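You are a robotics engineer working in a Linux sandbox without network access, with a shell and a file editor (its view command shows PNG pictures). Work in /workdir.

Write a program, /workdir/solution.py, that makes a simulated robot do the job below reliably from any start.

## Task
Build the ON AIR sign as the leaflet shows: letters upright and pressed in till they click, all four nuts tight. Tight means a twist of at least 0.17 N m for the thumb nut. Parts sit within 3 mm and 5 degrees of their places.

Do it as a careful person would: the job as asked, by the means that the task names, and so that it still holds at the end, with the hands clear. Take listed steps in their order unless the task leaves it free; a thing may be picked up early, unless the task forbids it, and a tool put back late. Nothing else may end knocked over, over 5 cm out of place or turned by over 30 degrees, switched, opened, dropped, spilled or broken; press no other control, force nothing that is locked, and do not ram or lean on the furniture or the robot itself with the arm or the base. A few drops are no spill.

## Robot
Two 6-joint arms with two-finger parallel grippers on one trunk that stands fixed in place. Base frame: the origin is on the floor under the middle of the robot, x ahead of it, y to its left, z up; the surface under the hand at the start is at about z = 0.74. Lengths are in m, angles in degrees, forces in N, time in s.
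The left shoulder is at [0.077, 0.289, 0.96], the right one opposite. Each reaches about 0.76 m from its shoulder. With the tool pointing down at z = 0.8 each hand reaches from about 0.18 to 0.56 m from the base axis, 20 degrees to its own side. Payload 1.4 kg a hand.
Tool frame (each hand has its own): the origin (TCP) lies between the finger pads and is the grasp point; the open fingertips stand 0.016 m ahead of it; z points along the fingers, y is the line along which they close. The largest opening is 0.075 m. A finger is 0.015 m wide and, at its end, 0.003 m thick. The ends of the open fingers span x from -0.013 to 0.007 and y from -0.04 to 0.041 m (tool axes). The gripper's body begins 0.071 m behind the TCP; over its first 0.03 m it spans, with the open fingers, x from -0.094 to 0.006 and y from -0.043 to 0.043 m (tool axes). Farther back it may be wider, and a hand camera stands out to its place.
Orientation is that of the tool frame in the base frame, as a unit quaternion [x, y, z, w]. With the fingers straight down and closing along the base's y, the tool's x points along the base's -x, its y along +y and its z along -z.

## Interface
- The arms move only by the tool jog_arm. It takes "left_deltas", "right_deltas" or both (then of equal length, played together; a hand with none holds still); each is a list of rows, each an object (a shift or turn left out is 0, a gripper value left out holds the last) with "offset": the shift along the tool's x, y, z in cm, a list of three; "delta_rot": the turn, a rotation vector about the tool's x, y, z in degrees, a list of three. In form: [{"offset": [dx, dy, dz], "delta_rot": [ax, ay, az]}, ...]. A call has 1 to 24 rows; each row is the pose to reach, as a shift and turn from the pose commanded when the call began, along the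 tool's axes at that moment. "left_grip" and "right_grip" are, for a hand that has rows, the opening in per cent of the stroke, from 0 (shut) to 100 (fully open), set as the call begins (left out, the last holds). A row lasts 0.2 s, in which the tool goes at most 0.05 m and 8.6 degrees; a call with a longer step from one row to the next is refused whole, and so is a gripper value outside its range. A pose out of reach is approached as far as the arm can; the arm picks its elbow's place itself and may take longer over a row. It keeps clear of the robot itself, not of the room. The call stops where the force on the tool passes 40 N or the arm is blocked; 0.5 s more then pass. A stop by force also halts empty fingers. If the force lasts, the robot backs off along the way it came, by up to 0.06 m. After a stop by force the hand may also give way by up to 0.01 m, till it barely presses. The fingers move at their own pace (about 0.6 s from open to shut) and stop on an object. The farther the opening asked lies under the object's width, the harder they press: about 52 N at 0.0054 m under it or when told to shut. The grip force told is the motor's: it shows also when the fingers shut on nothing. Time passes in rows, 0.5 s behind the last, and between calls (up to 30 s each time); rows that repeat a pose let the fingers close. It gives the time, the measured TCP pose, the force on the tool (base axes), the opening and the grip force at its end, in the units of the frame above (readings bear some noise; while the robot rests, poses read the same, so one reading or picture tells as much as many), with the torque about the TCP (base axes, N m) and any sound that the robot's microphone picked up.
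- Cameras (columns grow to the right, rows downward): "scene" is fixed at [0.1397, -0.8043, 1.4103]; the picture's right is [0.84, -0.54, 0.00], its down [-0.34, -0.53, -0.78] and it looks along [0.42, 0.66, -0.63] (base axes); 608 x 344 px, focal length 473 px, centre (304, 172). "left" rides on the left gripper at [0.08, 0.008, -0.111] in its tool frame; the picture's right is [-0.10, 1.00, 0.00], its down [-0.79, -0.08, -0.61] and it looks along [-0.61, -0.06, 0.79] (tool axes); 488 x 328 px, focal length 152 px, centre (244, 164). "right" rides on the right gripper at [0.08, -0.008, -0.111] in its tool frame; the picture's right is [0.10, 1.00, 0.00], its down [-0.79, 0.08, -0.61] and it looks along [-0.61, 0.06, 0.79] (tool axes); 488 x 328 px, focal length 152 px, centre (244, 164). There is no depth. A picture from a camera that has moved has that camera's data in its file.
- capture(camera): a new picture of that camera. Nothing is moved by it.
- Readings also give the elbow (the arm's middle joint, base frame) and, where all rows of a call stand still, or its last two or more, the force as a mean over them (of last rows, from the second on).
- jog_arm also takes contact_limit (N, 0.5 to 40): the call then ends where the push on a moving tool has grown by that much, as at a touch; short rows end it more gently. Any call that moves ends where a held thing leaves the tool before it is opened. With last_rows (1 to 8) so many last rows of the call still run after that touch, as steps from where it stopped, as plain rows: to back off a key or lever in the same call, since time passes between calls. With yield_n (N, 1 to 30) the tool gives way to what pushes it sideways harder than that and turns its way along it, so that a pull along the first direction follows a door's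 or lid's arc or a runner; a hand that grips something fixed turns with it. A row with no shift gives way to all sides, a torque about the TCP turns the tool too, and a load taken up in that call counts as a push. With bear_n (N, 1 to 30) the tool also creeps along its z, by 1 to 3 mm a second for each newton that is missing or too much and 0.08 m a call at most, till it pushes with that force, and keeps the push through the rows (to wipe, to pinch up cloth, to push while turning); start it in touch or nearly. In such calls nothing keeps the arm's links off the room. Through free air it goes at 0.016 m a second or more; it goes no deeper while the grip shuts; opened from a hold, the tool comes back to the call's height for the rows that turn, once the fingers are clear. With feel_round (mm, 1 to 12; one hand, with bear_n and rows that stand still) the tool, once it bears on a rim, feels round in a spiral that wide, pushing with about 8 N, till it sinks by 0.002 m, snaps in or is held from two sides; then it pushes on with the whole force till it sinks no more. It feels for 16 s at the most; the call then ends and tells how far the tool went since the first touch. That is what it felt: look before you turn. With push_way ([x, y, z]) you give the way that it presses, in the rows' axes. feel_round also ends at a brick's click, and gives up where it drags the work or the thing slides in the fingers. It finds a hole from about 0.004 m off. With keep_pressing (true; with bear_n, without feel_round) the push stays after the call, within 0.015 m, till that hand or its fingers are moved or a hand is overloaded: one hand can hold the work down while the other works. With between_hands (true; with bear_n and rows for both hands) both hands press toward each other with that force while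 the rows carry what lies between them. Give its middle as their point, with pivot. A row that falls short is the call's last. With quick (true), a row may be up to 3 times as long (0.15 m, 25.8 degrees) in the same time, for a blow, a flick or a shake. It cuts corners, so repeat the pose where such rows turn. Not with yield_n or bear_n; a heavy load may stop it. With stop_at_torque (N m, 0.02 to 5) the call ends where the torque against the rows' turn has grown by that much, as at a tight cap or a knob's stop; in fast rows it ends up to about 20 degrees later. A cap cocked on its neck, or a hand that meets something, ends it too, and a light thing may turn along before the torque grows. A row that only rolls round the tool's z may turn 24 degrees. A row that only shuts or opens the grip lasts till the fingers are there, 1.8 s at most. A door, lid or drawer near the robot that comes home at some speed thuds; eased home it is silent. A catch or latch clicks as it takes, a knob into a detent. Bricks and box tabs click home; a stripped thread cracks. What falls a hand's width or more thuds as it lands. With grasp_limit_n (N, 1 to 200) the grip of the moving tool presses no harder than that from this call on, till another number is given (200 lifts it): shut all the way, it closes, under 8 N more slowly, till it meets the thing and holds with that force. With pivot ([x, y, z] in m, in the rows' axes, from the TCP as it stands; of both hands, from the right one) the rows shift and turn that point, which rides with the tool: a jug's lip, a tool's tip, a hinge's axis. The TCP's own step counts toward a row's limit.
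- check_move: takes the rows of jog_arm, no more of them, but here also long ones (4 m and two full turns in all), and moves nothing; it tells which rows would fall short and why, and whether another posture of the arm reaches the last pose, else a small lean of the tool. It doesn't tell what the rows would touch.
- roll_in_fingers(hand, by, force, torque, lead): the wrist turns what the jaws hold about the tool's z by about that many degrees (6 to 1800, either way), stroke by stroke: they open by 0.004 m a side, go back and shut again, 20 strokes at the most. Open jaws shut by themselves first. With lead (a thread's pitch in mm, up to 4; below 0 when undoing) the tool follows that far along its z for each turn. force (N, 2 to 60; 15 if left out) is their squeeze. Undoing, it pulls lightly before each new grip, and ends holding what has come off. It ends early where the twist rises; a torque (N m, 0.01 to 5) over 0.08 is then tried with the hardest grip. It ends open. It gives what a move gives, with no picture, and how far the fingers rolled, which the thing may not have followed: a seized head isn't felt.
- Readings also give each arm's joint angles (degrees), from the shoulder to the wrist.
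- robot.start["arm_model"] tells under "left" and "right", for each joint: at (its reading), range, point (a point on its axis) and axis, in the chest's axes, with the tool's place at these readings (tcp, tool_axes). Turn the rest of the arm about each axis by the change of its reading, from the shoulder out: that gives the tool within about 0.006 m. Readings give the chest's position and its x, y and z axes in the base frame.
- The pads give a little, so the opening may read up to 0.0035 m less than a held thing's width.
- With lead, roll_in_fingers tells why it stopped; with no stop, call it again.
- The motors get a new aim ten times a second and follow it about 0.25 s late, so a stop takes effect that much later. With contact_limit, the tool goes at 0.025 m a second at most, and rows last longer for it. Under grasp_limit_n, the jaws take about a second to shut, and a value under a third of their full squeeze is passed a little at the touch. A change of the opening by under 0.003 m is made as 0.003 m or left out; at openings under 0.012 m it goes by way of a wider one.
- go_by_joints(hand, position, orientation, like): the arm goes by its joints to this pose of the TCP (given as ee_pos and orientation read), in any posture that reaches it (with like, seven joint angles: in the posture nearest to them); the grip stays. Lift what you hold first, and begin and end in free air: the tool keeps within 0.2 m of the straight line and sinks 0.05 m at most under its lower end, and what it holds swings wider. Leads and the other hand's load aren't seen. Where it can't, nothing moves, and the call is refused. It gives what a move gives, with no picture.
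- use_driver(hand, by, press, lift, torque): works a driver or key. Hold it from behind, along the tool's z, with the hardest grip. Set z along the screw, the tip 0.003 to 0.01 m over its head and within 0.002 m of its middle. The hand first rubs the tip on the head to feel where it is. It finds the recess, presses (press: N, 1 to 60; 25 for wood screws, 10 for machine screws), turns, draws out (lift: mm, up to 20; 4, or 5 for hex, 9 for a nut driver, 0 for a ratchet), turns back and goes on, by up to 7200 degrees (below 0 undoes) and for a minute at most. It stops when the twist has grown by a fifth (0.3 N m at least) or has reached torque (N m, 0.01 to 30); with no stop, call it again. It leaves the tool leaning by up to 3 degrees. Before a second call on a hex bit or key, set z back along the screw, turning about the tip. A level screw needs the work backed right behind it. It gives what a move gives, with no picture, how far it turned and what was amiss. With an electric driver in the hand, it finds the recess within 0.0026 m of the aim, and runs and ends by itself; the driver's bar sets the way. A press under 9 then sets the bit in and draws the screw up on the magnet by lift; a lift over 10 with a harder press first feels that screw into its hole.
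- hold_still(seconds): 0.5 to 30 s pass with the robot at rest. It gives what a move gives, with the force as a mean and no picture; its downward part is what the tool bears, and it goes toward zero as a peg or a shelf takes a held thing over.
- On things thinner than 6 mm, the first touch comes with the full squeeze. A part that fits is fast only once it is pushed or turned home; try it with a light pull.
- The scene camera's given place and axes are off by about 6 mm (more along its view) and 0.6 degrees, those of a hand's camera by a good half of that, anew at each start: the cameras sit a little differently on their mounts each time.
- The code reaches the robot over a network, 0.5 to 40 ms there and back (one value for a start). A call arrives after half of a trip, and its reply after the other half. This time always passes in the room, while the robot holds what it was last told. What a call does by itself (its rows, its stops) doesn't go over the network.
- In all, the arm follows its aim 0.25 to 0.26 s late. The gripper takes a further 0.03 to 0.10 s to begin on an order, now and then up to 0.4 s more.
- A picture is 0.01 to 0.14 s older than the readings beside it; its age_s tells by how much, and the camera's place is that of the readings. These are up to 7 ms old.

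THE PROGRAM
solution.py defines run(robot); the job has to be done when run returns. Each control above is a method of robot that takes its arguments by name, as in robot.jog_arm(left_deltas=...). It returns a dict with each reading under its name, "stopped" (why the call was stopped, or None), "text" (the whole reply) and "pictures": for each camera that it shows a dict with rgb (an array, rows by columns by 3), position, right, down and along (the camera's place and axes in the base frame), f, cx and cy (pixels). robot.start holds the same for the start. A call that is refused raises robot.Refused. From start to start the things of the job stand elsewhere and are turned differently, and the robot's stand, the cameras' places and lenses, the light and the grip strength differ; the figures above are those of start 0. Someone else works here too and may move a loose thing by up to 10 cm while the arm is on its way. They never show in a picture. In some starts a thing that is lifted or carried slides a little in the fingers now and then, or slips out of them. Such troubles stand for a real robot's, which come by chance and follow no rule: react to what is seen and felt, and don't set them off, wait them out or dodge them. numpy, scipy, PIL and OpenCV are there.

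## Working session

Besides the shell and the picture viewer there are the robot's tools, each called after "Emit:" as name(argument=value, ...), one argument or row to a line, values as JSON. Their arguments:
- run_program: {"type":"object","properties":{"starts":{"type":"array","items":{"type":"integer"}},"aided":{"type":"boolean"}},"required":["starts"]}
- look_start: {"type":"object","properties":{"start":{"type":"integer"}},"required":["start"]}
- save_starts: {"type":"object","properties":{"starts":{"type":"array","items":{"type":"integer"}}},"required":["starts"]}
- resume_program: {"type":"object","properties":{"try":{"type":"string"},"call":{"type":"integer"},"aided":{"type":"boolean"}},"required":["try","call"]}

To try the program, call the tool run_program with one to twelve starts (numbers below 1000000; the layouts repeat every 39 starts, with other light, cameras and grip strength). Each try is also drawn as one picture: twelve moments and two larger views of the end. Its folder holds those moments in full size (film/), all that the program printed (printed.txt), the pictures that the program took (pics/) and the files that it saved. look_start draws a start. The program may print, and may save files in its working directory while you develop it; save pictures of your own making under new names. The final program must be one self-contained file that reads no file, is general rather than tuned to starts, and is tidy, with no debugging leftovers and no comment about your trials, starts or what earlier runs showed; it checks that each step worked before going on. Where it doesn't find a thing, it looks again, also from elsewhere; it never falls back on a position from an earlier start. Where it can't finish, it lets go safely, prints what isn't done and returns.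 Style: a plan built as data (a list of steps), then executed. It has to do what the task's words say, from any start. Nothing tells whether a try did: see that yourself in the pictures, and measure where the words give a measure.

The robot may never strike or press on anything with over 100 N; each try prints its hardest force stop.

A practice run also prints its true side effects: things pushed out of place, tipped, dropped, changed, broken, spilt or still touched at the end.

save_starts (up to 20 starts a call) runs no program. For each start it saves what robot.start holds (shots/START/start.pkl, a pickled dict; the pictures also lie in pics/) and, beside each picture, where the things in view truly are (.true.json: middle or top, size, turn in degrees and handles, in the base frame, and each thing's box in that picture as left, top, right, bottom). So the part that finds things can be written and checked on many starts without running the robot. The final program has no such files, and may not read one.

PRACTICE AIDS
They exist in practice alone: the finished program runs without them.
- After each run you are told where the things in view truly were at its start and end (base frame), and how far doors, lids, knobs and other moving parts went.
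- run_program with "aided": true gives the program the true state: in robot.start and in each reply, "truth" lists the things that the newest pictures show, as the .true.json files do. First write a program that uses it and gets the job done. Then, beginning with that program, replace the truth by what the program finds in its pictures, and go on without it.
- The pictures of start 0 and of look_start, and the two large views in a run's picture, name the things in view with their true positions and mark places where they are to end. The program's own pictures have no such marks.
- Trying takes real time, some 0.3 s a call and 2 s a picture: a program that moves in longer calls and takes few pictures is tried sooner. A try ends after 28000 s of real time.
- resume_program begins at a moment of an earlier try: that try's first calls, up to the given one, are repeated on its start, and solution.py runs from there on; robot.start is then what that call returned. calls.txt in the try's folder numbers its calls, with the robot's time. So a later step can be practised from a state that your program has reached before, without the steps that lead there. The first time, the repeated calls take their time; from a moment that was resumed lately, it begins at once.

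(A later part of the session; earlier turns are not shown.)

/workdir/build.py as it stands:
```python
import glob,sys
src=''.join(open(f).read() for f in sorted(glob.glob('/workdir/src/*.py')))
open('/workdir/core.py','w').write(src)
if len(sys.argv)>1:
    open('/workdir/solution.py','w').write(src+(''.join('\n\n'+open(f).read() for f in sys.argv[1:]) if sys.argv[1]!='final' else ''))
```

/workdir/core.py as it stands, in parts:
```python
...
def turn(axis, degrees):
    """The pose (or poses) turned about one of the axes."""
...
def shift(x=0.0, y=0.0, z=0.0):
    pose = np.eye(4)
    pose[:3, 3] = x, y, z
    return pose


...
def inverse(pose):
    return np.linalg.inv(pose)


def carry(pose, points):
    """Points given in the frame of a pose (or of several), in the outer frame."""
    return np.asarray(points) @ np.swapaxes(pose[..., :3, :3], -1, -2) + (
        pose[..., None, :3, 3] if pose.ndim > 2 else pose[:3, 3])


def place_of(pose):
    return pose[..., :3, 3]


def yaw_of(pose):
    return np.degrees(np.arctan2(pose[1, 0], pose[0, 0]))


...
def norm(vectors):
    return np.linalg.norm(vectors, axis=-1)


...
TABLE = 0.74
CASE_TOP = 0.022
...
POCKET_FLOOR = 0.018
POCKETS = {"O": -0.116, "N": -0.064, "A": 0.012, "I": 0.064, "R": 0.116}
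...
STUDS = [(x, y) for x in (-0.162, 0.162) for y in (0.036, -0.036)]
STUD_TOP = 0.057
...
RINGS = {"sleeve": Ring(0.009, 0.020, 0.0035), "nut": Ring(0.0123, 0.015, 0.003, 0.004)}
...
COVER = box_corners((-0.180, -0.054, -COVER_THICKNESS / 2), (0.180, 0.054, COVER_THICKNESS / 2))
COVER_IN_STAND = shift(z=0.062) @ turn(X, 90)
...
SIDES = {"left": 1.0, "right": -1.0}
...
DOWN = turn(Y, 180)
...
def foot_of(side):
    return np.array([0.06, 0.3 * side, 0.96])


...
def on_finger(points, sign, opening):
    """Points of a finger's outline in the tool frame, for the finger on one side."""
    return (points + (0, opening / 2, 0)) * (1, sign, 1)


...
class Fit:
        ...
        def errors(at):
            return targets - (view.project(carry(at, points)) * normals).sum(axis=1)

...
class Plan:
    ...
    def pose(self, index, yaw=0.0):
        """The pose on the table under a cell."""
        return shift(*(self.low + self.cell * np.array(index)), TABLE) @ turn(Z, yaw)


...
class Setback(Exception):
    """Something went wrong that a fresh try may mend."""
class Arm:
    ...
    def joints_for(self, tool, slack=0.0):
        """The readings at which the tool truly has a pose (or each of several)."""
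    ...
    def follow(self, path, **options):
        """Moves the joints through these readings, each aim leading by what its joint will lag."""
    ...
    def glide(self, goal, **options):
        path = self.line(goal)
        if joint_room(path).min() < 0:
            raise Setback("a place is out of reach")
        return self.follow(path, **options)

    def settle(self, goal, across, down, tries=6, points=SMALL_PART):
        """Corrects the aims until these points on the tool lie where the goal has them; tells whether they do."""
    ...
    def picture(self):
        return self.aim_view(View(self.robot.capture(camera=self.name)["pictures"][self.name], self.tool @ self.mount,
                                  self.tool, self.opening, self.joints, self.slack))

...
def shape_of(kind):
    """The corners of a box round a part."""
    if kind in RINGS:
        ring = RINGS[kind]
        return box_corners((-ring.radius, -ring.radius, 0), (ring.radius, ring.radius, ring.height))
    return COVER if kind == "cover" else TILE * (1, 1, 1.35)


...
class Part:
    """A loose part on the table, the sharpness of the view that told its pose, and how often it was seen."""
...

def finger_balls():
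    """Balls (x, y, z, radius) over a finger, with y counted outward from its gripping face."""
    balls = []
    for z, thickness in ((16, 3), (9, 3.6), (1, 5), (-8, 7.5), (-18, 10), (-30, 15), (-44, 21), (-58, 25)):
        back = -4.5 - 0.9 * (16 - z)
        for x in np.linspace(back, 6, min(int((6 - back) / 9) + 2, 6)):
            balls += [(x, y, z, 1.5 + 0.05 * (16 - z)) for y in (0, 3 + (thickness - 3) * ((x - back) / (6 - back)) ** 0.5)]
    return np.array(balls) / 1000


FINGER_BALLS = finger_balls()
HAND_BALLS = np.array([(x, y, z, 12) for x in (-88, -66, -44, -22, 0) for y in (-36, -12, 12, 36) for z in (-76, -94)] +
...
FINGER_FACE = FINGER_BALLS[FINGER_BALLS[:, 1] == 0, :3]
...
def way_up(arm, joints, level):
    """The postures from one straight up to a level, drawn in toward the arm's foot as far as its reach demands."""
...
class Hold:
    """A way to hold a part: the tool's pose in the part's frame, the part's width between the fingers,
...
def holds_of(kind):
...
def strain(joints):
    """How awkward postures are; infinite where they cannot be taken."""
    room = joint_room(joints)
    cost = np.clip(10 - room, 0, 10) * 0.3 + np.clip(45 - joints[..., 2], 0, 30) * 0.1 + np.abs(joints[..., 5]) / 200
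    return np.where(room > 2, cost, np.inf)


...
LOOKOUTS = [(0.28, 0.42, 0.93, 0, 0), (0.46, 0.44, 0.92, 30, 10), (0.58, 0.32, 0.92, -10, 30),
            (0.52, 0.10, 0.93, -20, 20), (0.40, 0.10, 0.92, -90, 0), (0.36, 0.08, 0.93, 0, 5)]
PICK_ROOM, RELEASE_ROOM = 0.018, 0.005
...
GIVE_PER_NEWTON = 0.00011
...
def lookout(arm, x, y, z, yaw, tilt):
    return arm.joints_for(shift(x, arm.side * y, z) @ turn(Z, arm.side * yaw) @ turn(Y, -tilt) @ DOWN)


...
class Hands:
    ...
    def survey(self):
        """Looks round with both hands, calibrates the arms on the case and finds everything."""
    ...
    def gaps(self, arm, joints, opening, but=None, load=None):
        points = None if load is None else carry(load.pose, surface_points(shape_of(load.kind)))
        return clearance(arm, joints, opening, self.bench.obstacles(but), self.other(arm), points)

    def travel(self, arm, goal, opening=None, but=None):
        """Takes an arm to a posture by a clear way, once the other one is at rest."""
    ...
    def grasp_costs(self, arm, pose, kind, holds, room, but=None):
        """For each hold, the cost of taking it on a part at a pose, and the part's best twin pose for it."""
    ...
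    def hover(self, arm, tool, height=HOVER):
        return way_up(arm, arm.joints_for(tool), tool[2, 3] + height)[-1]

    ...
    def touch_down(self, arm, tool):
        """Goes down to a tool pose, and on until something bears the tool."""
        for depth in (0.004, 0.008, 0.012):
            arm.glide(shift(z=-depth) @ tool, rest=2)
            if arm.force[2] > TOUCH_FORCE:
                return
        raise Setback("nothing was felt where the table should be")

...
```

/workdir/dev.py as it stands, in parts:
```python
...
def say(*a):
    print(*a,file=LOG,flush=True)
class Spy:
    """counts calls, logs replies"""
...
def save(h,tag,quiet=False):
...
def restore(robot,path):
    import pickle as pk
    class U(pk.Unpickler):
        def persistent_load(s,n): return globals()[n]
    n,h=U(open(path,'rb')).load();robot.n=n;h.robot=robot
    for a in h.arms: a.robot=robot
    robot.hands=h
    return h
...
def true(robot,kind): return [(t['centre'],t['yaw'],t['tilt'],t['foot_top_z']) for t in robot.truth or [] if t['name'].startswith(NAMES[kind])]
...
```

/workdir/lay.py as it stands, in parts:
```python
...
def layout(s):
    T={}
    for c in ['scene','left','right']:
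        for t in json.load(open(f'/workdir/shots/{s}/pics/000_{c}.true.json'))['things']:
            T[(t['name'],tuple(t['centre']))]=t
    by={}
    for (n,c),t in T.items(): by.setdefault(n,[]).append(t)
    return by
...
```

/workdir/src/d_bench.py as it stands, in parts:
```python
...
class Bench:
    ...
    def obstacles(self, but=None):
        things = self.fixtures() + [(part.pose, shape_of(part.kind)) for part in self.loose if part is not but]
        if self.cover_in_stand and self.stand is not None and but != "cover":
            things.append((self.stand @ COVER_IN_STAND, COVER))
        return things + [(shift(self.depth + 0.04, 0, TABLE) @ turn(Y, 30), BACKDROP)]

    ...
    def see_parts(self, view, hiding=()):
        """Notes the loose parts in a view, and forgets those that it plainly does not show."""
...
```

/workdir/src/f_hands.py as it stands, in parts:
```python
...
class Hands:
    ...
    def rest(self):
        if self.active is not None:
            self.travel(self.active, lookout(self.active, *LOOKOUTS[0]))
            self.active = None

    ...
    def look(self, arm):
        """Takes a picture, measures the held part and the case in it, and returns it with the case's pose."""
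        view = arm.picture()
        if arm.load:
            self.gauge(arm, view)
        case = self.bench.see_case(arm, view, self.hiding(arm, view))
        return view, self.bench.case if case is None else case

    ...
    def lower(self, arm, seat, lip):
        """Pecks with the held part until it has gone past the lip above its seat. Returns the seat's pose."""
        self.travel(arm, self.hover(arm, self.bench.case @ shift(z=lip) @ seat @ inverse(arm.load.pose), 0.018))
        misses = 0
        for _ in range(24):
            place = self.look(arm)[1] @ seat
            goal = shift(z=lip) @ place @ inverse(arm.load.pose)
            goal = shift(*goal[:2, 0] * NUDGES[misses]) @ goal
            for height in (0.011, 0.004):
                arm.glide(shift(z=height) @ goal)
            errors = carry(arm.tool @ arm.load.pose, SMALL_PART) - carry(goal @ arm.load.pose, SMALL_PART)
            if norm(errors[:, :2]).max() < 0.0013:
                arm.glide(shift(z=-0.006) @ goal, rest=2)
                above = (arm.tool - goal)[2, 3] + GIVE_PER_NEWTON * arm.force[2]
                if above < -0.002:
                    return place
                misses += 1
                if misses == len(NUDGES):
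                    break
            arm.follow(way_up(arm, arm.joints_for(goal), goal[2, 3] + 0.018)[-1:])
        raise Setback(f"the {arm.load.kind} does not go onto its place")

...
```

View /workdir/v/a.png

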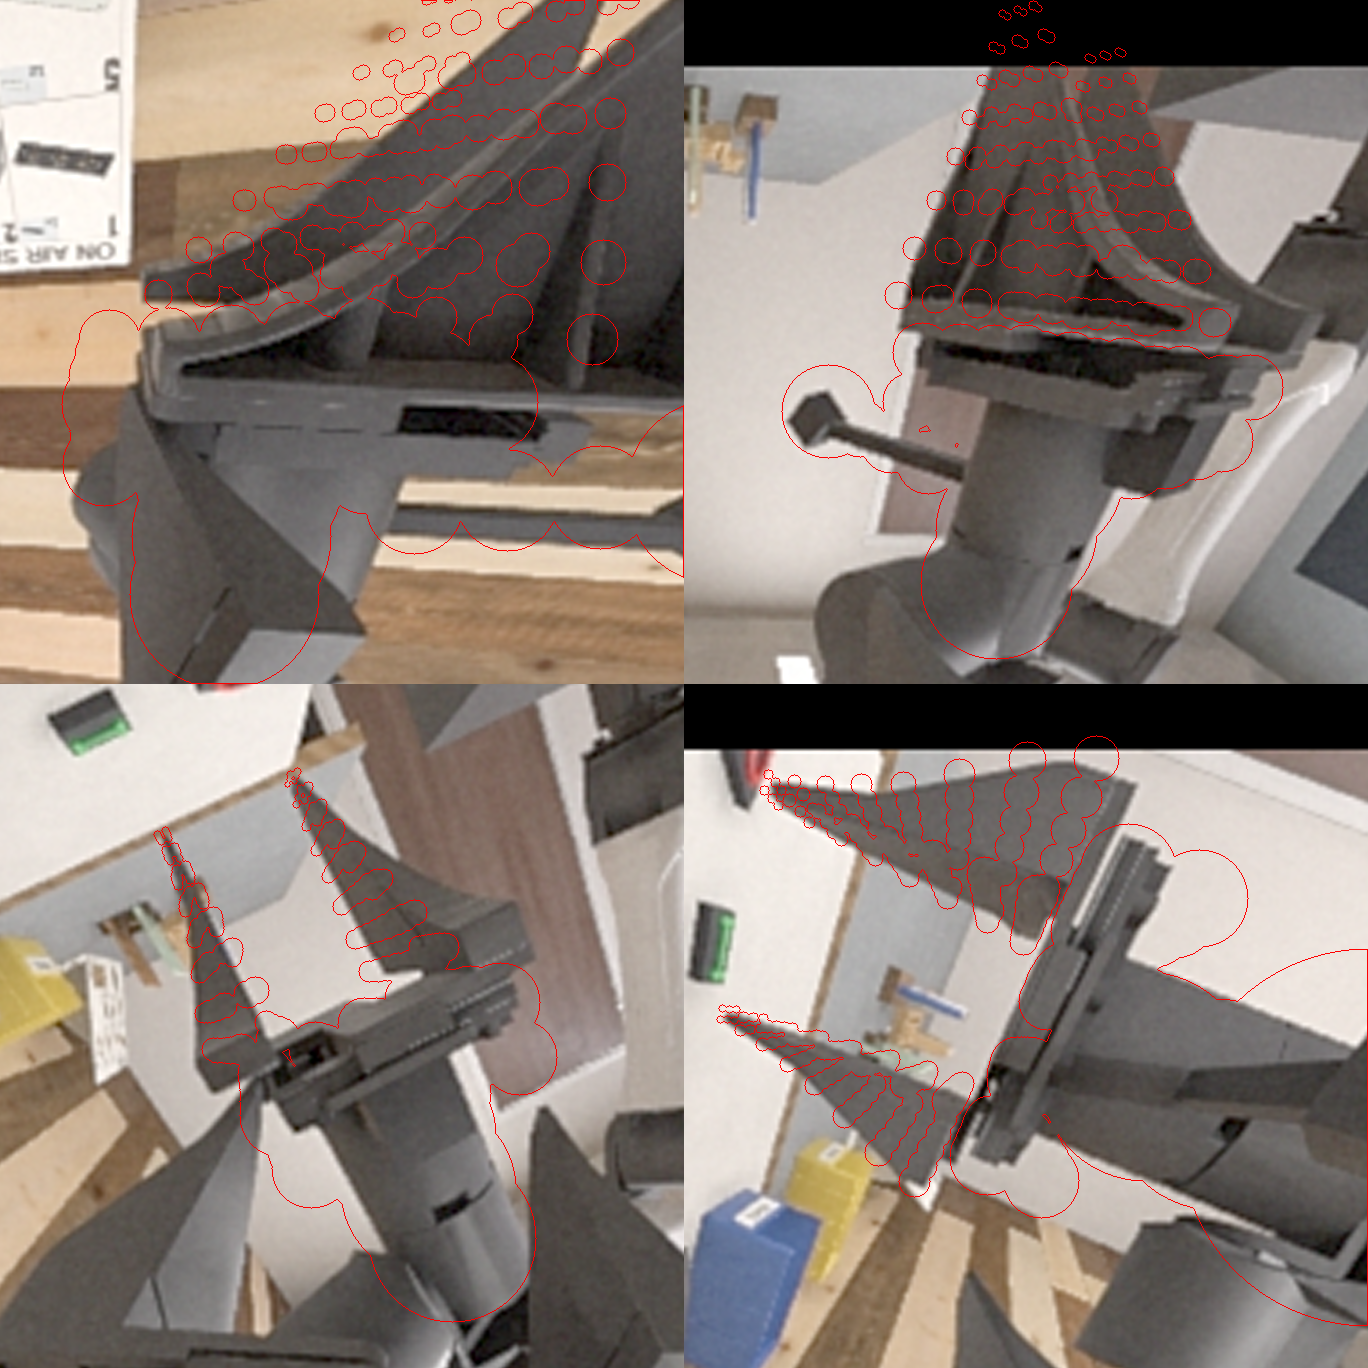

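```bash
cd /workdir && python3 - <<'E'
import re
p='src/e_route.py';s=open(p).read()
a=s.index('def finger_balls');b=s.index('FINGER_BALLS = ')
s=s[:a]+'''def finger_balls():
    """Balls (x, y, z, radius) over a finger, with y counted outward from its gripping face."""
    balls = []
    for z, back, thickness in ((16, -4.5, 3), (9, -11, 3.6), (1, -18, 5), (-8, -26, 7.5), (-18, -35, 10),
                               (-30, -47, 15), (-42, -64, 20), (-55, -87, 22)):
        for x in np.linspace(back, 6, min(int((6 - back) / 9) + 2, 8)):
            balls += [(x, y, z, 1.5 + 0.05 * (16 - z)) for y in (0, thickness)]
    return np.array(balls) / 1000


'''+s[b:]
open(p,'w').write(s)
E
python3 build.py
cat > sim.py <<'E'
"""offline Hands from a true layout"""
from core import *
from lay import layout
import types
np.set_printoptions(precision=1,suppress=True,linewidth=220)
NAMES=dict(zip('ONAIR',['red letter tile','orange letter tile','yellow letter tile','green letter tile','blue letter tile']))|{'sleeve':'spacer sleeve','nut':'thumb nut'}
def P(t): return shift(*t['centre'][:2],TABLE)@turn(Z,t['yaw'])
def hands(s):
    st={}
    for n in SIDES: st|={n+'_orientation':[0,1,0,0],n+'_ee_pos':[.3,.3*SIDES[n],.95],n+'_gripper_width':.075,n+'_wrist_force':[0,0,0]}
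    h=Hands(types.SimpleNamespace(start=st));b=h.bench;L=layout(s)
    for a in h.arms: a.joints=lookout(a,*LOOKOUTS[0])
    b.case=P(L['sign case'][0]);b.stand=P(L['clear cover'][0])
    b.loose=[Part(k,P(t),1,2) for k,n in NAMES.items() for t in L[n]]
    b.depth=max([p.pose[0,3] for p in b.loose]+[carry(b.stand,COVER)[:,0].max()])
    b.bare=np.mgrid[.2:.7:.02,-.55:.55:.02].reshape(2,-1).T
    return h
def before_cover(h):
    b=h.bench;b.loose=[p for p in b.loose if p.kind=='nut']
    b.fitted=[(k,shift(x,0,POCKET_FLOOR)) for k,x in POCKETS.items()]+[('sleeve',shift(*xy,CASE_TOP)) for xy in STUDS]
    return h
E
cat > c1.py <<'E'
from sim import *
import sys
def holds():
    out=[]
    for s,phi,flip in itertools.product(np.arange(-.15,.151,.03),range(-60,61,15),(0,180)):
        # cover frame: x long, y up (in stand), z normal. tool z = -y, tool y = +-z
        T=shift(s,.054-.010,0)@turn(Z,phi)@turn(X,90)@turn(Z,flip)
        out.append((s,phi,flip,T))
    return out
H=holds();HT=np.array([x[3] for x in H]);S=np.array([x[0] for x in H]);PH=np.array([x[1] for x in H])
def ok(h,arm,T,opening,but):
    j=arm.joints_for(T);c=strain(j);i=np.flatnonzero(np.isfinite(c))
    if len(i): c[i]+=np.where(h.gaps(arm,j[i],opening,but)>.003,0,np.inf)
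    return np.isfinite(c)
for s in range(39):
    h=before_cover(hands(s));b=h.bench;res=[]
    stand=b.stand@turn(Z,180*(b.stand[1,0]>0))  # x along -y, y along +x (away)
    case=b.case@turn(Z,180*(b.case[1,0]>0))
    line=f'{s:2d} case {1000*place_of(case)[:2]} {yaw_of(case)+90:4.0f} stand {1000*place_of(stand)[:2]} {yaw_of(stand)+90:4.0f}'
    for arm in h.arms:
        al=np.full(len(H),99);th=np.full(len(H),99)
        for a in (40,30,25,20,15,10,5,0):
            C=stand@COVER_IN_STAND@shift(y=.044)@turn(X,a)@shift(y=-.044)
            al[ok(h,arm,C@HT,.03,'cover')&np.isfinite(strain(arm.joints_for(shift(-.01,0,.03)@C@HT)))]=a
        for t in (60,50,40,35,30,25,20,15,10,5):
            C=case@shift(0,.036,STUD_TOP)@turn(X,-t)@shift(0,-.036,.0025)@turn(X,180)
            th[ok(h,arm,C@HT,.03,'cover')]=t
        for lim in (.061,.121):
            m=np.abs(S)<lim;cost=np.where(m,al+th+20*np.abs(S)+np.abs(PH)/100,999);i=cost.argmin()
            line+=f' | {arm.name[0]} a{al[i]:2d} t{th[i]:2d} s{100*S[i]:3.0f} p{PH[i]:3d}' if cost[i]<99 else f' | {arm.name[0]} ({al[m].min():2d},{th[m].min():2d})          '
    print(line)
E
python3 c1.py
```

```text
 0 case [ 511. -101.]    2 stand [622. -69.]    2 | l a20 t 5 s  0 p 45 | l a 0 t20 s-12 p 60 | r a10 t20 s  0 p-30 | r a10 t20 s  0 p-30
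 1 case [380.  78.]    1 stand [495. 132.]    4 | l a 0 t20 s -3 p-15 | l a 0 t15 s -9 p-30 | r a 0 t25 s  0 p-45 | r a 0 t25 s  0 p-45
 2 case [357. -99.]   -1 stand [ 462. -104.]    2 | l a 0 t25 s  0 p 30 | l a 0 t25 s  0 p 30 | r a 0 t25 s  0 p  0 | r a 0 t25 s  0 p  0
 3 case [423. -25.]   -1 stand [525.   0.]    0 | l a 0 t20 s  0 p 30 | l a 0 t15 s-12 p  0 | r a 0 t20 s  0 p-30 | r a 0 t15 s 12 p 15
 4 case [370.  48.]    0 stand [481.  23.]    2 | l a 0 t25 s  0 p 15 | l a 0 t25 s  0 p 15 | r a 0 t25 s  0 p-15 | r a 0 t25 s  0 p-15
 5 case [355. -85.]    3 stand [473. -83.]    1 | l a 0 t25 s  0 p 30 | l a 0 t25 s  0 p 30 | r a 0 t25 s  0 p  0 | r a 0 t25 s  0 p  0
 6 case [453. -69.]   -0 stand [651.  46.]    3 | l a25 t 5 s  0 p  0 | l a25 t 5 s  0 p  0 | r a25 t25 s  3 p-30 | r a20 t25 s  9 p-60
 7 case [440.  43.]    0 stand [571.  11.]    4 | l a 5 t20 s  0 p 30 | l a 0 t20 s 12 p 60 | r a 0 t20 s  0 p-45 | r a 5 t10 s-12 p-60
 8 case [401. -79.]    0 stand [514.  13.]    4 | l a 0 t15 s  6 p 60 | l a 0 t10 s 12 p 60 | r a 0 t20 s  3 p  0 | r a 0 t20 s  3 p  0
 9 case [ 426. -118.]    0 stand [ 581. -168.]   -1 | l a 5 t25 s -6 p 60 | l a 5 t25 s -6 p 60 | r a15 t 5 s  6 p 30 | r a10 t 5 s  9 p 30
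10 case [461.   3.]    0 stand [565.  13.]    3 | l a 0 t15 s  6 p 45 | l a 0 t15 s  6 p 45 | r a 0 t20 s  0 p-30 | r a 0 t20 s  0 p-30
11 case [358. -96.]  -17 stand [516. -47.]   -4 | l a 0 t20 s -3 p 15 | l a 0 t20 s -3 p 15 | r a 0 t25 s  0 p-15 | r a 0 t25 s  0 p-15
12 case [371. -68.]   -2 stand [515. -98.]   -7 | l a 0 t25 s  0 p 45 | l a 0 t25 s  0 p 45 | r a 0 t25 s  0 p  0 | r a 0 t25 s  0 p  0
13 case [ 521. -105.]    0 stand [ 634. -113.]   -1 | l a20 t15 s -6 p 60 | l a20 t15 s -6 p 60 | r a10 t20 s  0 p-30 | r a10 t20 s  0 p-30
14 case [ 475. -104.]   -1 stand [603. -27.]   10 | l a 0 t10 s  3 p 60 | l a 0 t10 s  3 p 60 | r a25 t 5 s  3 p 30 | r a25 t 5 s  3 p 30
15 case [420. -46.]   -2 stand [546.  10.]  -12 | l a 0 t20 s  0 p 30 | l a 0 t10 s 12 p 60 | r a 0 t20 s  0 p-30 | r a 0 t20 s  0 p-30
16 case [417.  20.]    1 stand [547. -12.]   13 | l a 0 t20 s  0 p 30 | l a 0 t20 s  0 p 30 | r a 5 t15 s -6 p-30 | r a 5 t10 s-12 p-30
17 case [495.  93.]    0 stand [601. 101.]    3 | l a 0 t20 s  0 p 30 | l a 0 t20 s  0 p 30 | r a20 t10 s -3 p-60 | r a 5 t20 s  9 p-60
18 case [403. -46.]    5 stand [551. -85.]    4 | l a 0 t20 s  6 p 60 | l a 0 t20 s  6 p 60 | r a 0 t20 s  0 p  0 | r a 0 t20 s  0 p  0
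19 case [461.  57.]   -2 stand [594.   4.]   -7 | l a 5 t25 s  3 p 60 | l a 5 t25 s  3 p 60 | r a 0 t15 s  6 p-15 | r a 0 t15 s  6 p-15
20 case [497. -75.]    7 stand [657. -44.]   -4 | l a30 t10 s  0 p 45 | l a30 t10 s  0 p 45 | r a10 t20 s  6 p-60 | r a10 t15 s  9 p-60
21 case [525.  54.]    0 stand [653.  49.]   15 | l a 0 t20 s  0 p 60 | l a 0 t20 s  0 p 60 | r a40 t 5 s  0 p  0 | r a40 t 5 s  0 p  0
22 case [397.  36.]    4 stand [518. -11.]    0 | l a 0 t20 s  0 p 30 | l a 0 t20 s  0 p 30 | r a 0 t20 s  0 p-15 | r a 0 t20 s  0 p-15
23 case [444. -47.]   -1 stand [604. -40.]    5 | l a 0 t25 s  0 p 60 | l a 0 t25 s  0 p 60 | r a15 t15 s  0 p  0 | r a15 t15 s  0 p  0
24 case [318.  69.]  -17 stand [478.   6.]    0 | l a 0 t30 s -3 p 45 | l a 0 t25 s -9 p 30 | r a 0 t30 s -3 p-15 | r a 0 t30 s -3 p-15
25 case [ 456. -107.]    2 stand [600. -74.]    2 | l a10 t10 s  3 p 60 | l a10 t10 s  3 p 60 | r a 0 t25 s  3 p-60 | r a 0 t25 s  3 p-60
26 case [ 505. -100.]    0 stand [639. -72.]   19 | l a 0 t20 s  0 p 60 | l a 0 t15 s -9 p 45 | r a25 t 5 s  0 p 30 | r a25 t 5 s  0 p 30
27 case [367. -71.]    0 stand [499. -12.]    2 | l a 0 t25 s  0 p 30 | l a 0 t25 s  0 p 30 | r a 0 t25 s  0 p-15 | r a 0 t25 s  0 p-15
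28 case [ 397. -146.]   -4 stand [531. -41.]    1 | l a 0 t10 s  6 p 60 | l a 0 t10 s  6 p 60 | r a 0 t25 s  0 p  0 | r a 0 t25 s  0 p  0
29 case [405.   0.]    0 stand [535.  83.]   -1 | l a 0 t15 s -6 p  0 | l a 5 t 5 s-12 p-30 | r a 0 t25 s  0 p-45 | r a 0 t25 s  0 p-45
30 case [468.  24.]    3 stand [575.   7.]    0 | l a 0 t20 s  0 p 30 | l a 0 t20 s  0 p 30 | r a 0 t20 s  0 p-30 | r a 0 t15 s -9 p-60
31 case [350. -62.]    3 stand [497. -41.]  -17 | l a 0 t25 s  6 p 45 | l a 0 t25 s  6 p 45 | r a 0 t25 s  0 p-30 | r a 0 t25 s  0 p-30
32 case [ 350. -120.]   -3 stand [ 486. -203.]    1 | l a 0 t25 s -3 p 45 | l a 0 t25 s -3 p 45 | r a 0 t25 s  0 p  0 | r a 0 t25 s  0 p  0
33 case [483.  13.]   -8 stand [629.  35.]    2 | l a 5 t20 s  0 p 60 | l a 5 t20 s  0 p 60 | r a25 t10 s  0 p-15 | r a25 t10 s  0 p-15
34 case [384.  79.]   -9 stand [515.  45.]    2 | l a 0 t25 s  0 p 15 | l a 0 t20 s-12 p-15 | r a 0 t25 s  0 p-30 | r a 0 t20 s-12 p-60
35 case [352. -83.]   -1 stand [641. -96.]  -11 | l a40 t25 s  0 p 30 | l a30 t25 s-12 p 30 | r a 0 t35 s  3 p-45 | r a 0 t30 s 12 p-45
36 case [ 355. -203.]   -8 stand [ 497. -109.]   -4 | l a 0 t25 s  0 p 45 | l a 0 t20 s -9 p 15 | r a 0 t25 s  0 p  0 | r a 0 t25 s  0 p  0
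37 case [470. -72.]    2 stand [ 599. -126.]    1 | l a 5 t25 s -6 p 60 | l a 0 t25 s -9 p 60 | r a15 t 5 s  3 p 30 | r a15 t 5 s  3 p 30
38 case [ 455. -100.]    0 stand [609. -97.]   -7 | l a25 t10 s  0 p 45 | l a25 t10 s  0 p 45 | r a 0 t25 s  0 p-30 | r a 0 t20 s 12 p-60
```

```bash
cd /workdir && python3 - <<'E'
p='src/d_bench.py';s=open(p).read()
s=s.replace("things.append((self.stand @ COVER_IN_STAND, COVER))","things.append((self.stand @ COVER_IN_STAND, COVER + 0.004 * np.sign(COVER)))")
open(p,'w').write(s)
p='src/f_hands.py';s=open(p).read()
s=s.replace("if norm(errors[:, :2]).max() < 0.0013:","if norm(errors[:, :2]).max() < 0.0016:")
open(p,'w').write(s)
E
cat > x3.py <<'E'
def tryit(h,f,*a):
    for k in range(3):
        try: return f(h,*a)
        except Setback as e:
            say('SETBACK',e);arm=h.active
            if arm.load: raise
            arm.follow(way_up(arm,arm.joints,.87));h.bench.see_parts(h.look(arm)[0])
    raise Setback('x')
def run(robot):
    robot=Spy(robot);h=restore(robot,'/workdir/runs/026_start4/ck/N.pkl');b=h.bench
    for L in 'AIR': tryit(h,fit_letter,L);save(h,L)
    for i in range(4): tryit(h,fit_sleeve,i);save(h,f's{i}')
    h.rest();save(h,'end')
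E
python3 build.py dev.py x3.py
cat > lg.sh <<'E'
#!/bin/bash
# lg.sh [run] : the log without plain moves
R=${1:-$(ls -d runs/* | tail -1)}; [ -d "$R" ] || R=$(ls -d runs/$1* | tail -1)
grep -v "capture\|w 0\.[0-9]* $" $R/log.txt | cut -c1-${2:-230}; grep -v "^  File \"<\|runpy" $R/printed.txt | tail -${3:-6}
E
chmod +x lg.sh
```

```text
(no output)
```

Emit:
resume_program(
  try="026_start4",
  call=107,
  aided=true,
)

```text
start 4: the program crashed; ended at 142 s after 6 calls; force stops 0; side effects: none; picture: runs/031_start4/film.png
truly, at the start (base frame, m): sign case middle [0.37, 0.048, 0.768], turned -90.0 degrees; spacer sleeve middle [0.57, -0.164, 0.75], turned -127.0 degrees; spacer sleeve middle [0.24, -0.082, 0.75], turned -135.0 degrees; spacer sleeve middle [0.554, -0.11, 0.75], turned 138.0 degrees; spacer sleeve middle [0.489, -0.334, 0.75], turned -36.0 degrees; clear cover middle [0.481, 0.023, 0.802], turned -88.0 degrees; red letter tile middle [0.284, 0.444, 0.749], turned 63.0 degrees; orange letter tile middle [0.226, 0.134, 0.749], turned -59.0 degrees; yellow letter tile middle [0.584, 0.132, 0.749], turned 50.0 degrees; green letter tile middle [0.401, 0.443, 0.749], turned -87.0 degrees; blue letter tile middle [0.274, 0.284, 0.749], turned 135.0 degrees; thumb nut middle [0.466, -0.208, 0.747], turned -131.0 degrees; thumb nut middle [0.609, -0.118, 0.747], turned -109.0 degrees; thumb nut middle [0.302, -0.238, 0.747], turned 102.0 degrees; thumb nut middle [0.388, -0.248, 0.747], turned 20.0 degrees; cover stand middle [0.481, 0.023, 0.752], turned -88.0 degrees
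truly, at the end (base frame, m): sign case middle [0.37, 0.048, 0.768], turned -90.0 degrees; spacer sleeve middle [0.57, -0.164, 0.75], turned -127.0 degrees; spacer sleeve middle [0.24, -0.082, 0.75], turned -135.0 degrees; spacer sleeve middle [0.554, -0.11, 0.75], turned 138.0 degrees; spacer sleeve middle [0.489, -0.334, 0.75], turned -36.0 degrees; clear cover middle [0.481, 0.023, 0.802], turned -88.0 degrees; red letter tile middle [0.369, 0.164, 0.766], turned 91.0 degrees; orange letter tile middle [0.369, 0.112, 0.766], turned -89.0 degrees; yellow letter tile middle [0.584, 0.132, 0.749], turned 50.0 degrees; green letter tile middle [0.401, 0.443, 0.749], turned -87.0 degrees; blue letter tile middle [0.274, 0.284, 0.749], turned 135.0 degrees; thumb nut middle [0.466, -0.208, 0.747], turned -131.0 degrees; thumb nut middle [0.609, -0.118, 0.747], turned -109.0 degrees; thumb nut middle [0.302, -0.238, 0.747], turned 102.0 degrees; thumb nut middle [0.388, -0.248, 0.747], turned 20.0 degrees; cover stand middle [0.481, 0.023, 0.752], turned -88.0 degrees
Traceback (most recent call last):
  File "solution.py", line 1566, in run
    for L in 'AIR': tryit(h,fit_letter,L);save(h,L)
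                    ~~~~~^^^^^^^^^^^^^^^^
  File "solution.py", line 1563, in tryit
    raise Setback('x')
<run_path>.Setback: x
```

```bash
cd /workdir && ./lg.sh
```

```text
RELAY_WAY ('A', array([0.59, 0.13]), inf) (1.0s)
SETBACK no A can be reached
LOOK case [ 0.11 -0.22  0.27 -0.06] (0.5s)
RELAY_WAY ('A', array([0.59, 0.13]), inf) (0.9s)
SETBACK no A can be reached
LOOK case [ 0.37  0.01  0.44 -0.07] (0.6s)
RELAY_WAY ('A', array([0.59, 0.13]), inf) (1.0s)
SETBACK no A can be reached
LOOK case [ 0.24 -0.09  0.3  -0.06] (0.5s)
  File "solution.py", line 1566, in run
    for L in 'AIR': tryit(h,fit_letter,L);save(h,L)
                    ~~~~~^^^^^^^^^^^^^^^^
  File "solution.py", line 1563, in tryit
    raise Setback('x')
<run_path>.Setback: x
```

```bash
cd /workdir && cat > c2.py <<'E'
from sim import *
n=0
for s in range(39):
    h=hands(s);b=h.bench;out=[]
    stand=b.stand@turn(Z,180*(b.stand[1,0]>0))
    for part in list(b.loose):
        if part.kind=='nut':
            b.cover_in_stand=False;keep=b.loose;b.loose=[p for p in b.loose if p.kind=='nut']
        H=holds_of(part.kind)
        c=min(h.grasp_costs(a,part.pose,part.kind,H,PICK_ROOM,part)[0].min() for a in h.arms)
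        if c>6:
            was=b.cover_in_stand;b.cover_in_stand=False
            c2=min(h.grasp_costs(a,part.pose,part.kind,H,PICK_ROOM,part)[0].min() for a in h.arms);b.cover_in_stand=was
            l=carry(inverse(stand),place_of(part.pose))
            out.append(f'{part.kind} c{c:.0f}/{c2:.0f} r{100*min(norm((place_of(part.pose)-foot_of(a.side))[:2]) for a in h.arms):.0f} st({100*l[0]:.0f},{100*l[1]:.0f})')
        if part.kind=='nut': b.loose=keep;b.cover_in_stand=True
    if out: print(s,' | '.join(out));n+=1
print(n)
E
python3 c2.py
```

```text
1 I cinf/0 r54 st(-10,11) | sleeve cinf/0 r57 st(14,4)
4 A cinf/0 r55 st(-11,11)
10 A cinf/inf r75 st(-10,23)
13 N cinf/inf r71 st(-15,8) | nut cinf/inf r70 st(-5,8)
17 I cinf/inf r66 st(-19,13) | nut cinf/inf r68 st(-1,11)
22 N cinf/0 r65 st(-10,15)
25 A cinf/inf r70 st(-4,11)
27 N cinf/0 r55 st(-13,8)
28 sleeve cinf/0 r52 st(15,4)
29 N cinf/0 r59 st(-3,8)
30 A cinf/1 r66 st(-3,9)
34 A cinf/0 r58 st(-3,8)
12
```

```bash
cd /workdir && cat > c3.py <<'E'
from sim import *
import time
def rough(kind):
    lift={"sleeve":.005,"nut":.003}.get(kind,.004);out=[]
    sides=[(0,2*RINGS[kind].radius,0,0)] if kind in RINGS else [(y+d,(w+.012*np.sin(np.radians(abs(d))))/np.cos(np.radians(d)),d,o) for y,w in((0,.052),(180,.052),(90,.042),(270,.042)) for d in(0,-12,12,-24,24) for o in((0,.011,-.011) if abs(d)<20 else (0,))]
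    for (yaw,width,d,o),pitch,lean in itertools.product(sides,(0,-10,10,-20,20,-30,30,-38,38,-43,43,-47,47),(0,-7,7,-14,14) if kind in RINGS else (0,-6,6)):
        pose=turn(Z,yaw)@shift(o)@turn(X,lean)@turn(Y,-pitch)@DOWN@shift(z=-.011)
        tips=np.vstack([on_finger(FINGER_FACE,s,width) for s in(-1,1)])
        hd=Hold(shift(z=lift-carry(pose,tips)[:,2].min())@pose,width,pitch,lift);out.append((hd,(d,o,lean)))
    return out
for s in (1,4,10,13,17,22,25,27,28,29,30,34):
    h=hands(s);b=h.bench;out=[]
    stand=b.stand@turn(Z,180*(b.stand[1,0]>0))
    for part in list(b.loose):
        if part.kind=='nut':
            b.cover_in_stand=False;keep=b.loose;b.loose=[p for p in b.loose if p.kind=='nut']
        H=holds_of(part.kind)
        c=min(h.grasp_costs(a,part.pose,part.kind,H,PICK_ROOM,part)[0].min() for a in h.arms)
        if c>6:
            R=rough(part.kind);t=time.time();l=carry(inverse(stand),place_of(part.pose))
            o=f'{part.kind} r{100*min(norm((place_of(part.pose)-foot_of(a.side))[:2]) for a in h.arms):.0f} st({100*l[0]:.0f},{100*l[1]:.0f})'
            for a in h.arms:
                c=h.grasp_costs(a,part.pose,part.kind,[r[0] for r in R],.014,part)[0];c=c+[abs(r[1][0])/10+abs(r[1][1])*100+abs(r[1][2])/5 for r in R];i=c.argmin()
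                if np.isfinite(c[i]): o+=f' {a.name[0]} n{np.isfinite(c).sum()} c{c[i]:.1f} p{R[i][0].pitch} {R[i][1]}'
            out.append(o)
        if part.kind=='nut': b.loose=keep;b.cover_in_stand=True
    print(s,' | '.join(out))
E
python3 c3.py
```

```text
1 I r54 st(-10,11) l n430 c2.1 p43 (-12, 0, 0) | sleeve r57 st(14,4) l n1 c10.9 p47 (0, 0, -7)
4 A r55 st(-11,11) l n99 c1.4 p47 (-12, 0, 0) r n1 c7.6 p47 (24, 0, -6)
10 A r75 st(-10,23)
13 N r71 st(-15,8) | nut r70 st(-5,8)
17 I r66 st(-19,13) l n14 c4.9 p43 (24, 0, 6) | nut r68 st(-1,11) l n3 c9.1 p47 (0, 0, 14)
22 N r65 st(-10,15) l n22 c2.5 p47 (-24, 0, 0)
25 A r70 st(-4,11)
27 N r55 st(-13,8) l n268 c1.8 p38 (12, 0, 0) r n2 c11.3 p43 (0, -0.011, -6)
28 sleeve r52 st(15,4) r n2 c5.5 p0 (0, 0, 14)
29 N r59 st(-3,8)
30 A r66 st(-3,9)
34 A r58 st(-3,8) l n17 c2.8 p47 (-24, 0, 0)
```

```bash
cd /workdir && cat > c4.py <<'E'
from sim import *
G=np.array(list(itertools.product(range(-90,91,15),range(0,76,7),range(-135,136,15))))
ORI=turn(Z,G[:,0])@turn(Y,-G[:,1])@turn(Z,G[:,2])@DOWN@shift(0,0,-.017)
for s,kinds in ((1,['sleeve','I']),(4,'A'),(10,'A'),(13,['N','nut']),(17,['I','nut']),(22,'N'),(25,'A'),(27,'N'),(28,['sleeve']),(29,'N'),(30,'A'),(34,'A')):
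    h=hands(s);b=h.bench;out=[]
    stand=b.stand@turn(Z,180*(b.stand[1,0]>0))
    for part in list(b.loose):
        if part.kind not in kinds: continue
        if part.kind=='nut':
            b.cover_in_stand=False;keep=b.loose;b.loose=[p for p in b.loose if p.kind=='nut']
        H=holds_of(part.kind)
        c=min(h.grasp_costs(a,part.pose,part.kind,H,PICK_ROOM,part)[0].min() for a in h.arms)
        if c>6:
            l=carry(inverse(stand),place_of(part.pose))
            o=f'{part.kind} r{100*min(norm((place_of(part.pose)-foot_of(a.side))[:2]) for a in h.arms):.0f} st({100*l[0]:.0f},{100*l[1]:.0f})'
            for a in h.arms:
                u=(foot_of(a.side)-place_of(part.pose))*(1,1,0);u/=norm(u)
                T=shift(*(place_of(part.pose)+u*(0 if part.kind in RINGS else .01)+(0,0,.017)))@ORI
                j=a.joints_for(T);c=strain(j);i=np.flatnonzero(np.isfinite(c))
                if len(i):
                    g=h.gaps(a,j[i],0,part);c[i]+=np.where(g>.003,0,np.inf)+G[i,1]/30+200*(.012-g).clip(0);k=c.argmin()
                    o+=f' {a.name[0]} n{np.isfinite(c).sum()} c{c[k]:.1f} {G[k]} {j[k]}' if np.isfinite(c[k]) else f' {a.name[0]} gap {1000*g.max():.0f}'
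            out.append(o)
        if part.kind=='nut': b.loose=keep;b.cover_in_stand=True
    print(s,' | '.join(out))
E
python3 c4.py
```

```text
1 I r54 st(-10,11) l n369 c0.5 [-15   0 120] [  1.7  66.2  48.6  65.1  90.  106.7] r gap -21 | sleeve r57 st(14,4) l n3 c2.8 [-75  28  90] [23.2 70.3 46.1 44.8 67.8 41.8] r n30 c1.8 [ 90  49 -90] [16.8 75.9 44.5 40.6 43.2 24.8]
4 A r55 st(-11,11) l n272 c0.6 [-30   7  90] [12.9 67.3 46.7 58.9 87.7 73. ] r n11 c1.9 [75 49 15] [ 34.6  73.9  44.   19.5  60.2 -43.7]
10 A r75 st(-10,23) l n38 c2.3 [-30  56 -75] [ 13.8  79.4  45.8  -1.3  76.4 -84. ]
13 N r71 st(-15,8) l n4 c3.0 [-45  56  90] [12.2 81.3 43.2  3.1 63.  70.3] r gap -14 | nut r70 st(-5,8) l n11 c4.5 [-45  56 -75] [ 29.2  86.9  29.9   6.8  76.6 -83.6] r n85 c1.9 [ 15  42 -90] [17.1 75.3 45.5 16.3 91.2 91.7]
17 I r66 st(-19,13) l n85 c1.4 [-15  42  15] [-3.  68.3 52.9 17.4 78.1  1.4] | nut r68 st(-1,11) l n168 c1.7 [-30  35 -90] [  17.2   72.6   46.3   25.9   82.4 -100.4] r gap -24
22 N r65 st(-10,15) l n142 c1.3 [-15  28 -90] [ 24.7  70.4  46.8  34.3  94.2 -81.2] r n14 c2.2 [60 56 45] [ 29.5  76.9  46.1   3.7  64.7 -62.8]
25 A r70 st(-4,11) l gap -15 r gap -2
27 N r55 st(-13,8) l n176 c0.7 [-60   7 135] [13.  65.5 51.2 58.3 84.6 88.2] r n1 c3.5 [  75   42 -135] [28.3 78.5 41.8 27.  60.3 97.1]
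28 sleeve r52 st(15,4) l gap -10 r n36 c1.3 [ 75  28 -90] [ 1.5 69.3 47.6 54.2 63.  18.5]
29 N r59 st(-3,8) l n11 c2.7 [-45  21  75] [12.7 70.7 42.2 48.5 78.7 44.5] r gap -6
30 A r66 st(-3,9) l gap -2 r gap -9
34 A r58 st(-3,8) l n39 c1.3 [-75  28 135] [11.3 70.9 48.  47.4 64.7 74.3] r n1 c3.6 [  75   42 -135] [23.4 78.8 40.8 30.3 57.8 92. ]
```

```bash
cd /workdir && cat > x6.py <<'E'
def run(robot):
    robot=Spy(robot);h=restore(robot,'/workdir/runs/021_start4/ck/survey.pkl');b=h.bench
    for arm,kind,xy,way,tilt,roll in ((0,'I',(.40,.443),(.0,.06),0,0),(0,'R',(.274,.284),(.06,0),0,90),(1,'nut',(.466,-.208),(-.03,-.0),30,0),(1,'sleeve',(.489,-.334),(-.06,0),0,90),(1,'sleeve',(.57,-.164),(-.0,-.06),35,0)):
        arm=h.arms[arm];part=min((p for p in b.loose if p.kind==kind),key=lambda p:norm(p.pose[:2,3]-xy))
        top=shape_of(kind)[-1,2]
        ori=turn(Y,-tilt)@turn(Z,roll*(-arm.side))@DOWN@shift(0,0,-.017)
        h.travel(arm,h.hover(arm,shift(*part.pose[:2,3],TABLE+top)@ori,.03),0.0)
        b.see_parts(h.look(arm)[0]);say(kind,true(robot,kind))
        tool=shift(*part.pose[:2,3],TABLE+top)@ori
        arm.glide(shift(z=.005)@tool);arm.settle(shift(z=.005)@tool,.0015,.003)
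        h.touch_down(arm,tool);z=arm.tool[2,3]-tool[2,3]+GIVE_PER_NEWTON*arm.force[2]-.003
        for k in (1,2,3):
            arm.glide(shift(*(np.array(way)*k/3),z)@tool,rest=2);z+=np.clip((arm.force[2]-4)/2500,-.002,.002)
            arm.picture();say(1000*place_of(arm.tool@shift(z=.017)),arm.force,min(true(robot,kind),key=lambda t:norm(t[0]-place_of(arm.tool))))
        arm.follow(way_up(arm,arm.joints,.85));arm.picture();say(min(true(robot,kind),key=lambda t:norm(t[0]-place_of(arm.tool))))
E
python3 build.py dev.py x6.py
```

```text
(no output)
```

Emit:
resume_program(
  try="021_start4",
  call=40,
  aided=true,
)

```text
start 4: the program ran to its end; ended at 142 s after 72 calls; force stops 0; side effects: none; picture: runs/032_start4/film.png
truly, at the start (base frame, m): sign case middle [0.37, 0.048, 0.768], turned -90.0 degrees; spacer sleeve middle [0.57, -0.164, 0.75], turned -127.0 degrees; spacer sleeve middle [0.24, -0.082, 0.75], turned -135.0 degrees; spacer sleeve middle [0.554, -0.11, 0.75], turned 138.0 degrees; spacer sleeve middle [0.489, -0.334, 0.75], turned -36.0 degrees; clear cover middle [0.481, 0.023, 0.802], turned -88.0 degrees; red letter tile middle [0.284, 0.444, 0.749], turned 63.0 degrees; orange letter tile middle [0.226, 0.134, 0.749], turned -59.0 degrees; yellow letter tile middle [0.584, 0.132, 0.749], turned 50.0 degrees; green letter tile middle [0.401, 0.443, 0.749], turned -87.0 degrees; blue letter tile middle [0.274, 0.284, 0.749], turned 135.0 degrees; thumb nut middle [0.466, -0.208, 0.747], turned -131.0 degrees; thumb nut middle [0.609, -0.118, 0.747], turned -109.0 degrees; thumb nut middle [0.302, -0.238, 0.747], turned 102.0 degrees; thumb nut middle [0.388, -0.248, 0.747], turned 20.0 degrees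; cover stand middle [0.481, 0.023, 0.752], turned -88.0 degrees
truly, at the end (base frame, m): sign case middle [0.37, 0.048, 0.768], turned -90.0 degrees; spacer sleeve middle [0.567, -0.184, 0.748], turned 172.0 degrees; spacer sleeve middle [0.24, -0.082, 0.75], turned -135.0 degrees; spacer sleeve middle [0.554, -0.11, 0.75], turned 138.0 degrees; spacer sleeve middle [0.468, -0.332, 0.748], turned -89.0 degrees; clear cover middle [0.481, 0.026, 0.802], turned -88.0 degrees; red letter tile middle [0.284, 0.444, 0.749], turned 63.0 degrees; orange letter tile middle [0.226, 0.134, 0.749], turned -59.0 degrees; yellow letter tile middle [0.584, 0.132, 0.749], turned 50.0 degrees; green letter tile middle [0.401, 0.498, 0.75], turned -87.0 degrees; blue letter tile middle [0.33, 0.285, 0.75], turned 136.0 degrees; thumb nut middle [0.609, -0.118, 0.747], turned -109.0 degrees; sign leaflet middle [0.756, -0.149, 0.873], turned -90.0 degrees; cover stand middle [0.481, 0.023, 0.752], turned -88.0 degrees; pen pot middle [0.82, -0.57, 0.789], turned -90.0 degrees
```

```bash
cd /workdir && ./lg.sh "" 260
```

```text
LOOK case [ 0.04  0.77 -0.5  -0.14] (0.8s)
I [([0.401, 0.443, 0.749], -87.0, 0, [0.74, 0.759])]
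TOUCH_DOWN rise 19.0 (0.8s)
[405.71 459.29 757.68] [-1.06 -1.24  1.97] ([0.403, 0.457, 0.75], -87.0, 0, [0.74, 0.759])
[404.23 481.64 757.41] [-1.9  -2.26  3.87] ([0.401, 0.479, 0.749], -87.0, 0, [0.74, 0.759])
[404.11 501.83 757.56] [-1.85 -1.96  3.77] ([0.401, 0.498, 0.75], -87.0, 0, [0.74, 0.759])
([0.401, 0.498, 0.75], -87.0, 0, [0.74, 0.759])
LOOK case [ 0.4   0.54 -0.56 -0.03] (0.5s)
R [([0.274, 0.284, 0.749], 135.0, 0, [0.74, 0.759])]
TOUCH_DOWN rise 20.3 (0.9s)
[294.13 284.1  758.54] [-1.4  -0.3   1.69] ([0.29, 0.284, 0.75], 135.0, 0, [0.74, 0.759])
[313.9  286.07 758.25] [-3.08 -0.22  6.96] ([0.31, 0.286, 0.749], 136.0, 0, [0.74, 0.759])
[333.54 285.76 758.29] [-2.31 -0.32  3.87] ([0.329, 0.285, 0.749], 136.0, 0, [0.74, 0.759])
([0.33, 0.285, 0.75], 136.0, 0, [0.74, 0.759])
LOOK case [-0.31  0.24 -0.52  0.02] (0.5s)
nut [([0.42, -0.24, 0.747], -130.0, 0, [0.74, 0.755]), ([0.609, -0.118, 0.747], -109.0, 0, [0.74, 0.755]), ([0.302, -0.238, 0.747], 102.0, 0, [0.74, 0.755]), ([0.388, -0.248, 0.747], 20.0, 0, [0.74, 0.755])]
TOUCH_DOWN rise 2.7 (2.2s)
[ 465.76 -209.46  745.51] [ 0.83 -0.05  1.29] ([0.42, -0.24, 0.747], -130.0, 0, [0.74, 0.755])
[ 457.22 -208.19  745.26] [ 1.28 -0.11  0.15] ([0.42, -0.24, 0.747], -130.0, 0, [0.74, 0.755])
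[ 448.73 -208.    745.01] [ 2.93 -0.25  0.96] ([0.42, -0.24, 0.747], -130.0, 0, [0.74, 0.755])
([0.42, -0.24, 0.747], -130.0, 0, [0.74, 0.755])
LOOK  (0.5s)
sleeve [([0.57, -0.164, 0.75], -127.0, 0, [0.74, 0.76]), ([0.24, -0.082, 0.75], -135.0, 0, [0.74, 0.76]), ([0.554, -0.11, 0.75], 138.0, 0, [0.74, 0.76]), ([0.489, -0.334, 0.75], -36.0, 0, [0.74, 0.76])]
TOUCH_DOWN rise 22.2 (1.2s)
[ 484.74 -334.14  761.48] [ 2.51 -0.04  1.77] ([0.486, -0.334, 0.75], -36.0, 3, [0.74, 0.761])
[ 438.62 -333.62  748.73] [ 0.44 -0.26 -0.65] ([0.468, -0.332, 0.748], -89.0, 90, [0.737, 0.76])
[ 433.32 -334.26  758.11] [ 1.82  0.03 -0.36] ([0.468, -0.332, 0.748], -89.0, 90, [0.737, 0.76])
([0.468, -0.332, 0.748], -89.0, 90, [0.737, 0.76])
LOOK  (0.3s)
sleeve [([0.57, -0.164, 0.75], -127.0, 0, [0.74, 0.76]), ([0.24, -0.082, 0.75], -135.0, 0, [0.74, 0.76]), ([0.554, -0.11, 0.75], 138.0, 0, [0.74, 0.76]), ([0.468, -0.332, 0.748], -89.0, 90, [0.737, 0.76])]
TOUCH_DOWN rise 19.2 (0.9s)
[ 581.99 -178.38  764.  ] [1.92 1.18 1.07] ([0.573, -0.173, 0.753], -128.0, 24, [0.738, 0.767])
[ 560.95 -212.61  746.72] [ 1.51  0.5  -0.49] ([0.567, -0.184, 0.748], 172.0, 90, [0.737, 0.76])
[ 574.38 -226.27  753.58] [ 2.44  0.76 -0.9 ] ([0.567, -0.184, 0.748], 172.0, 90, [0.737, 0.76])
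([0.567, -0.184, 0.748], 172.0, 90, [0.737, 0.76])
```

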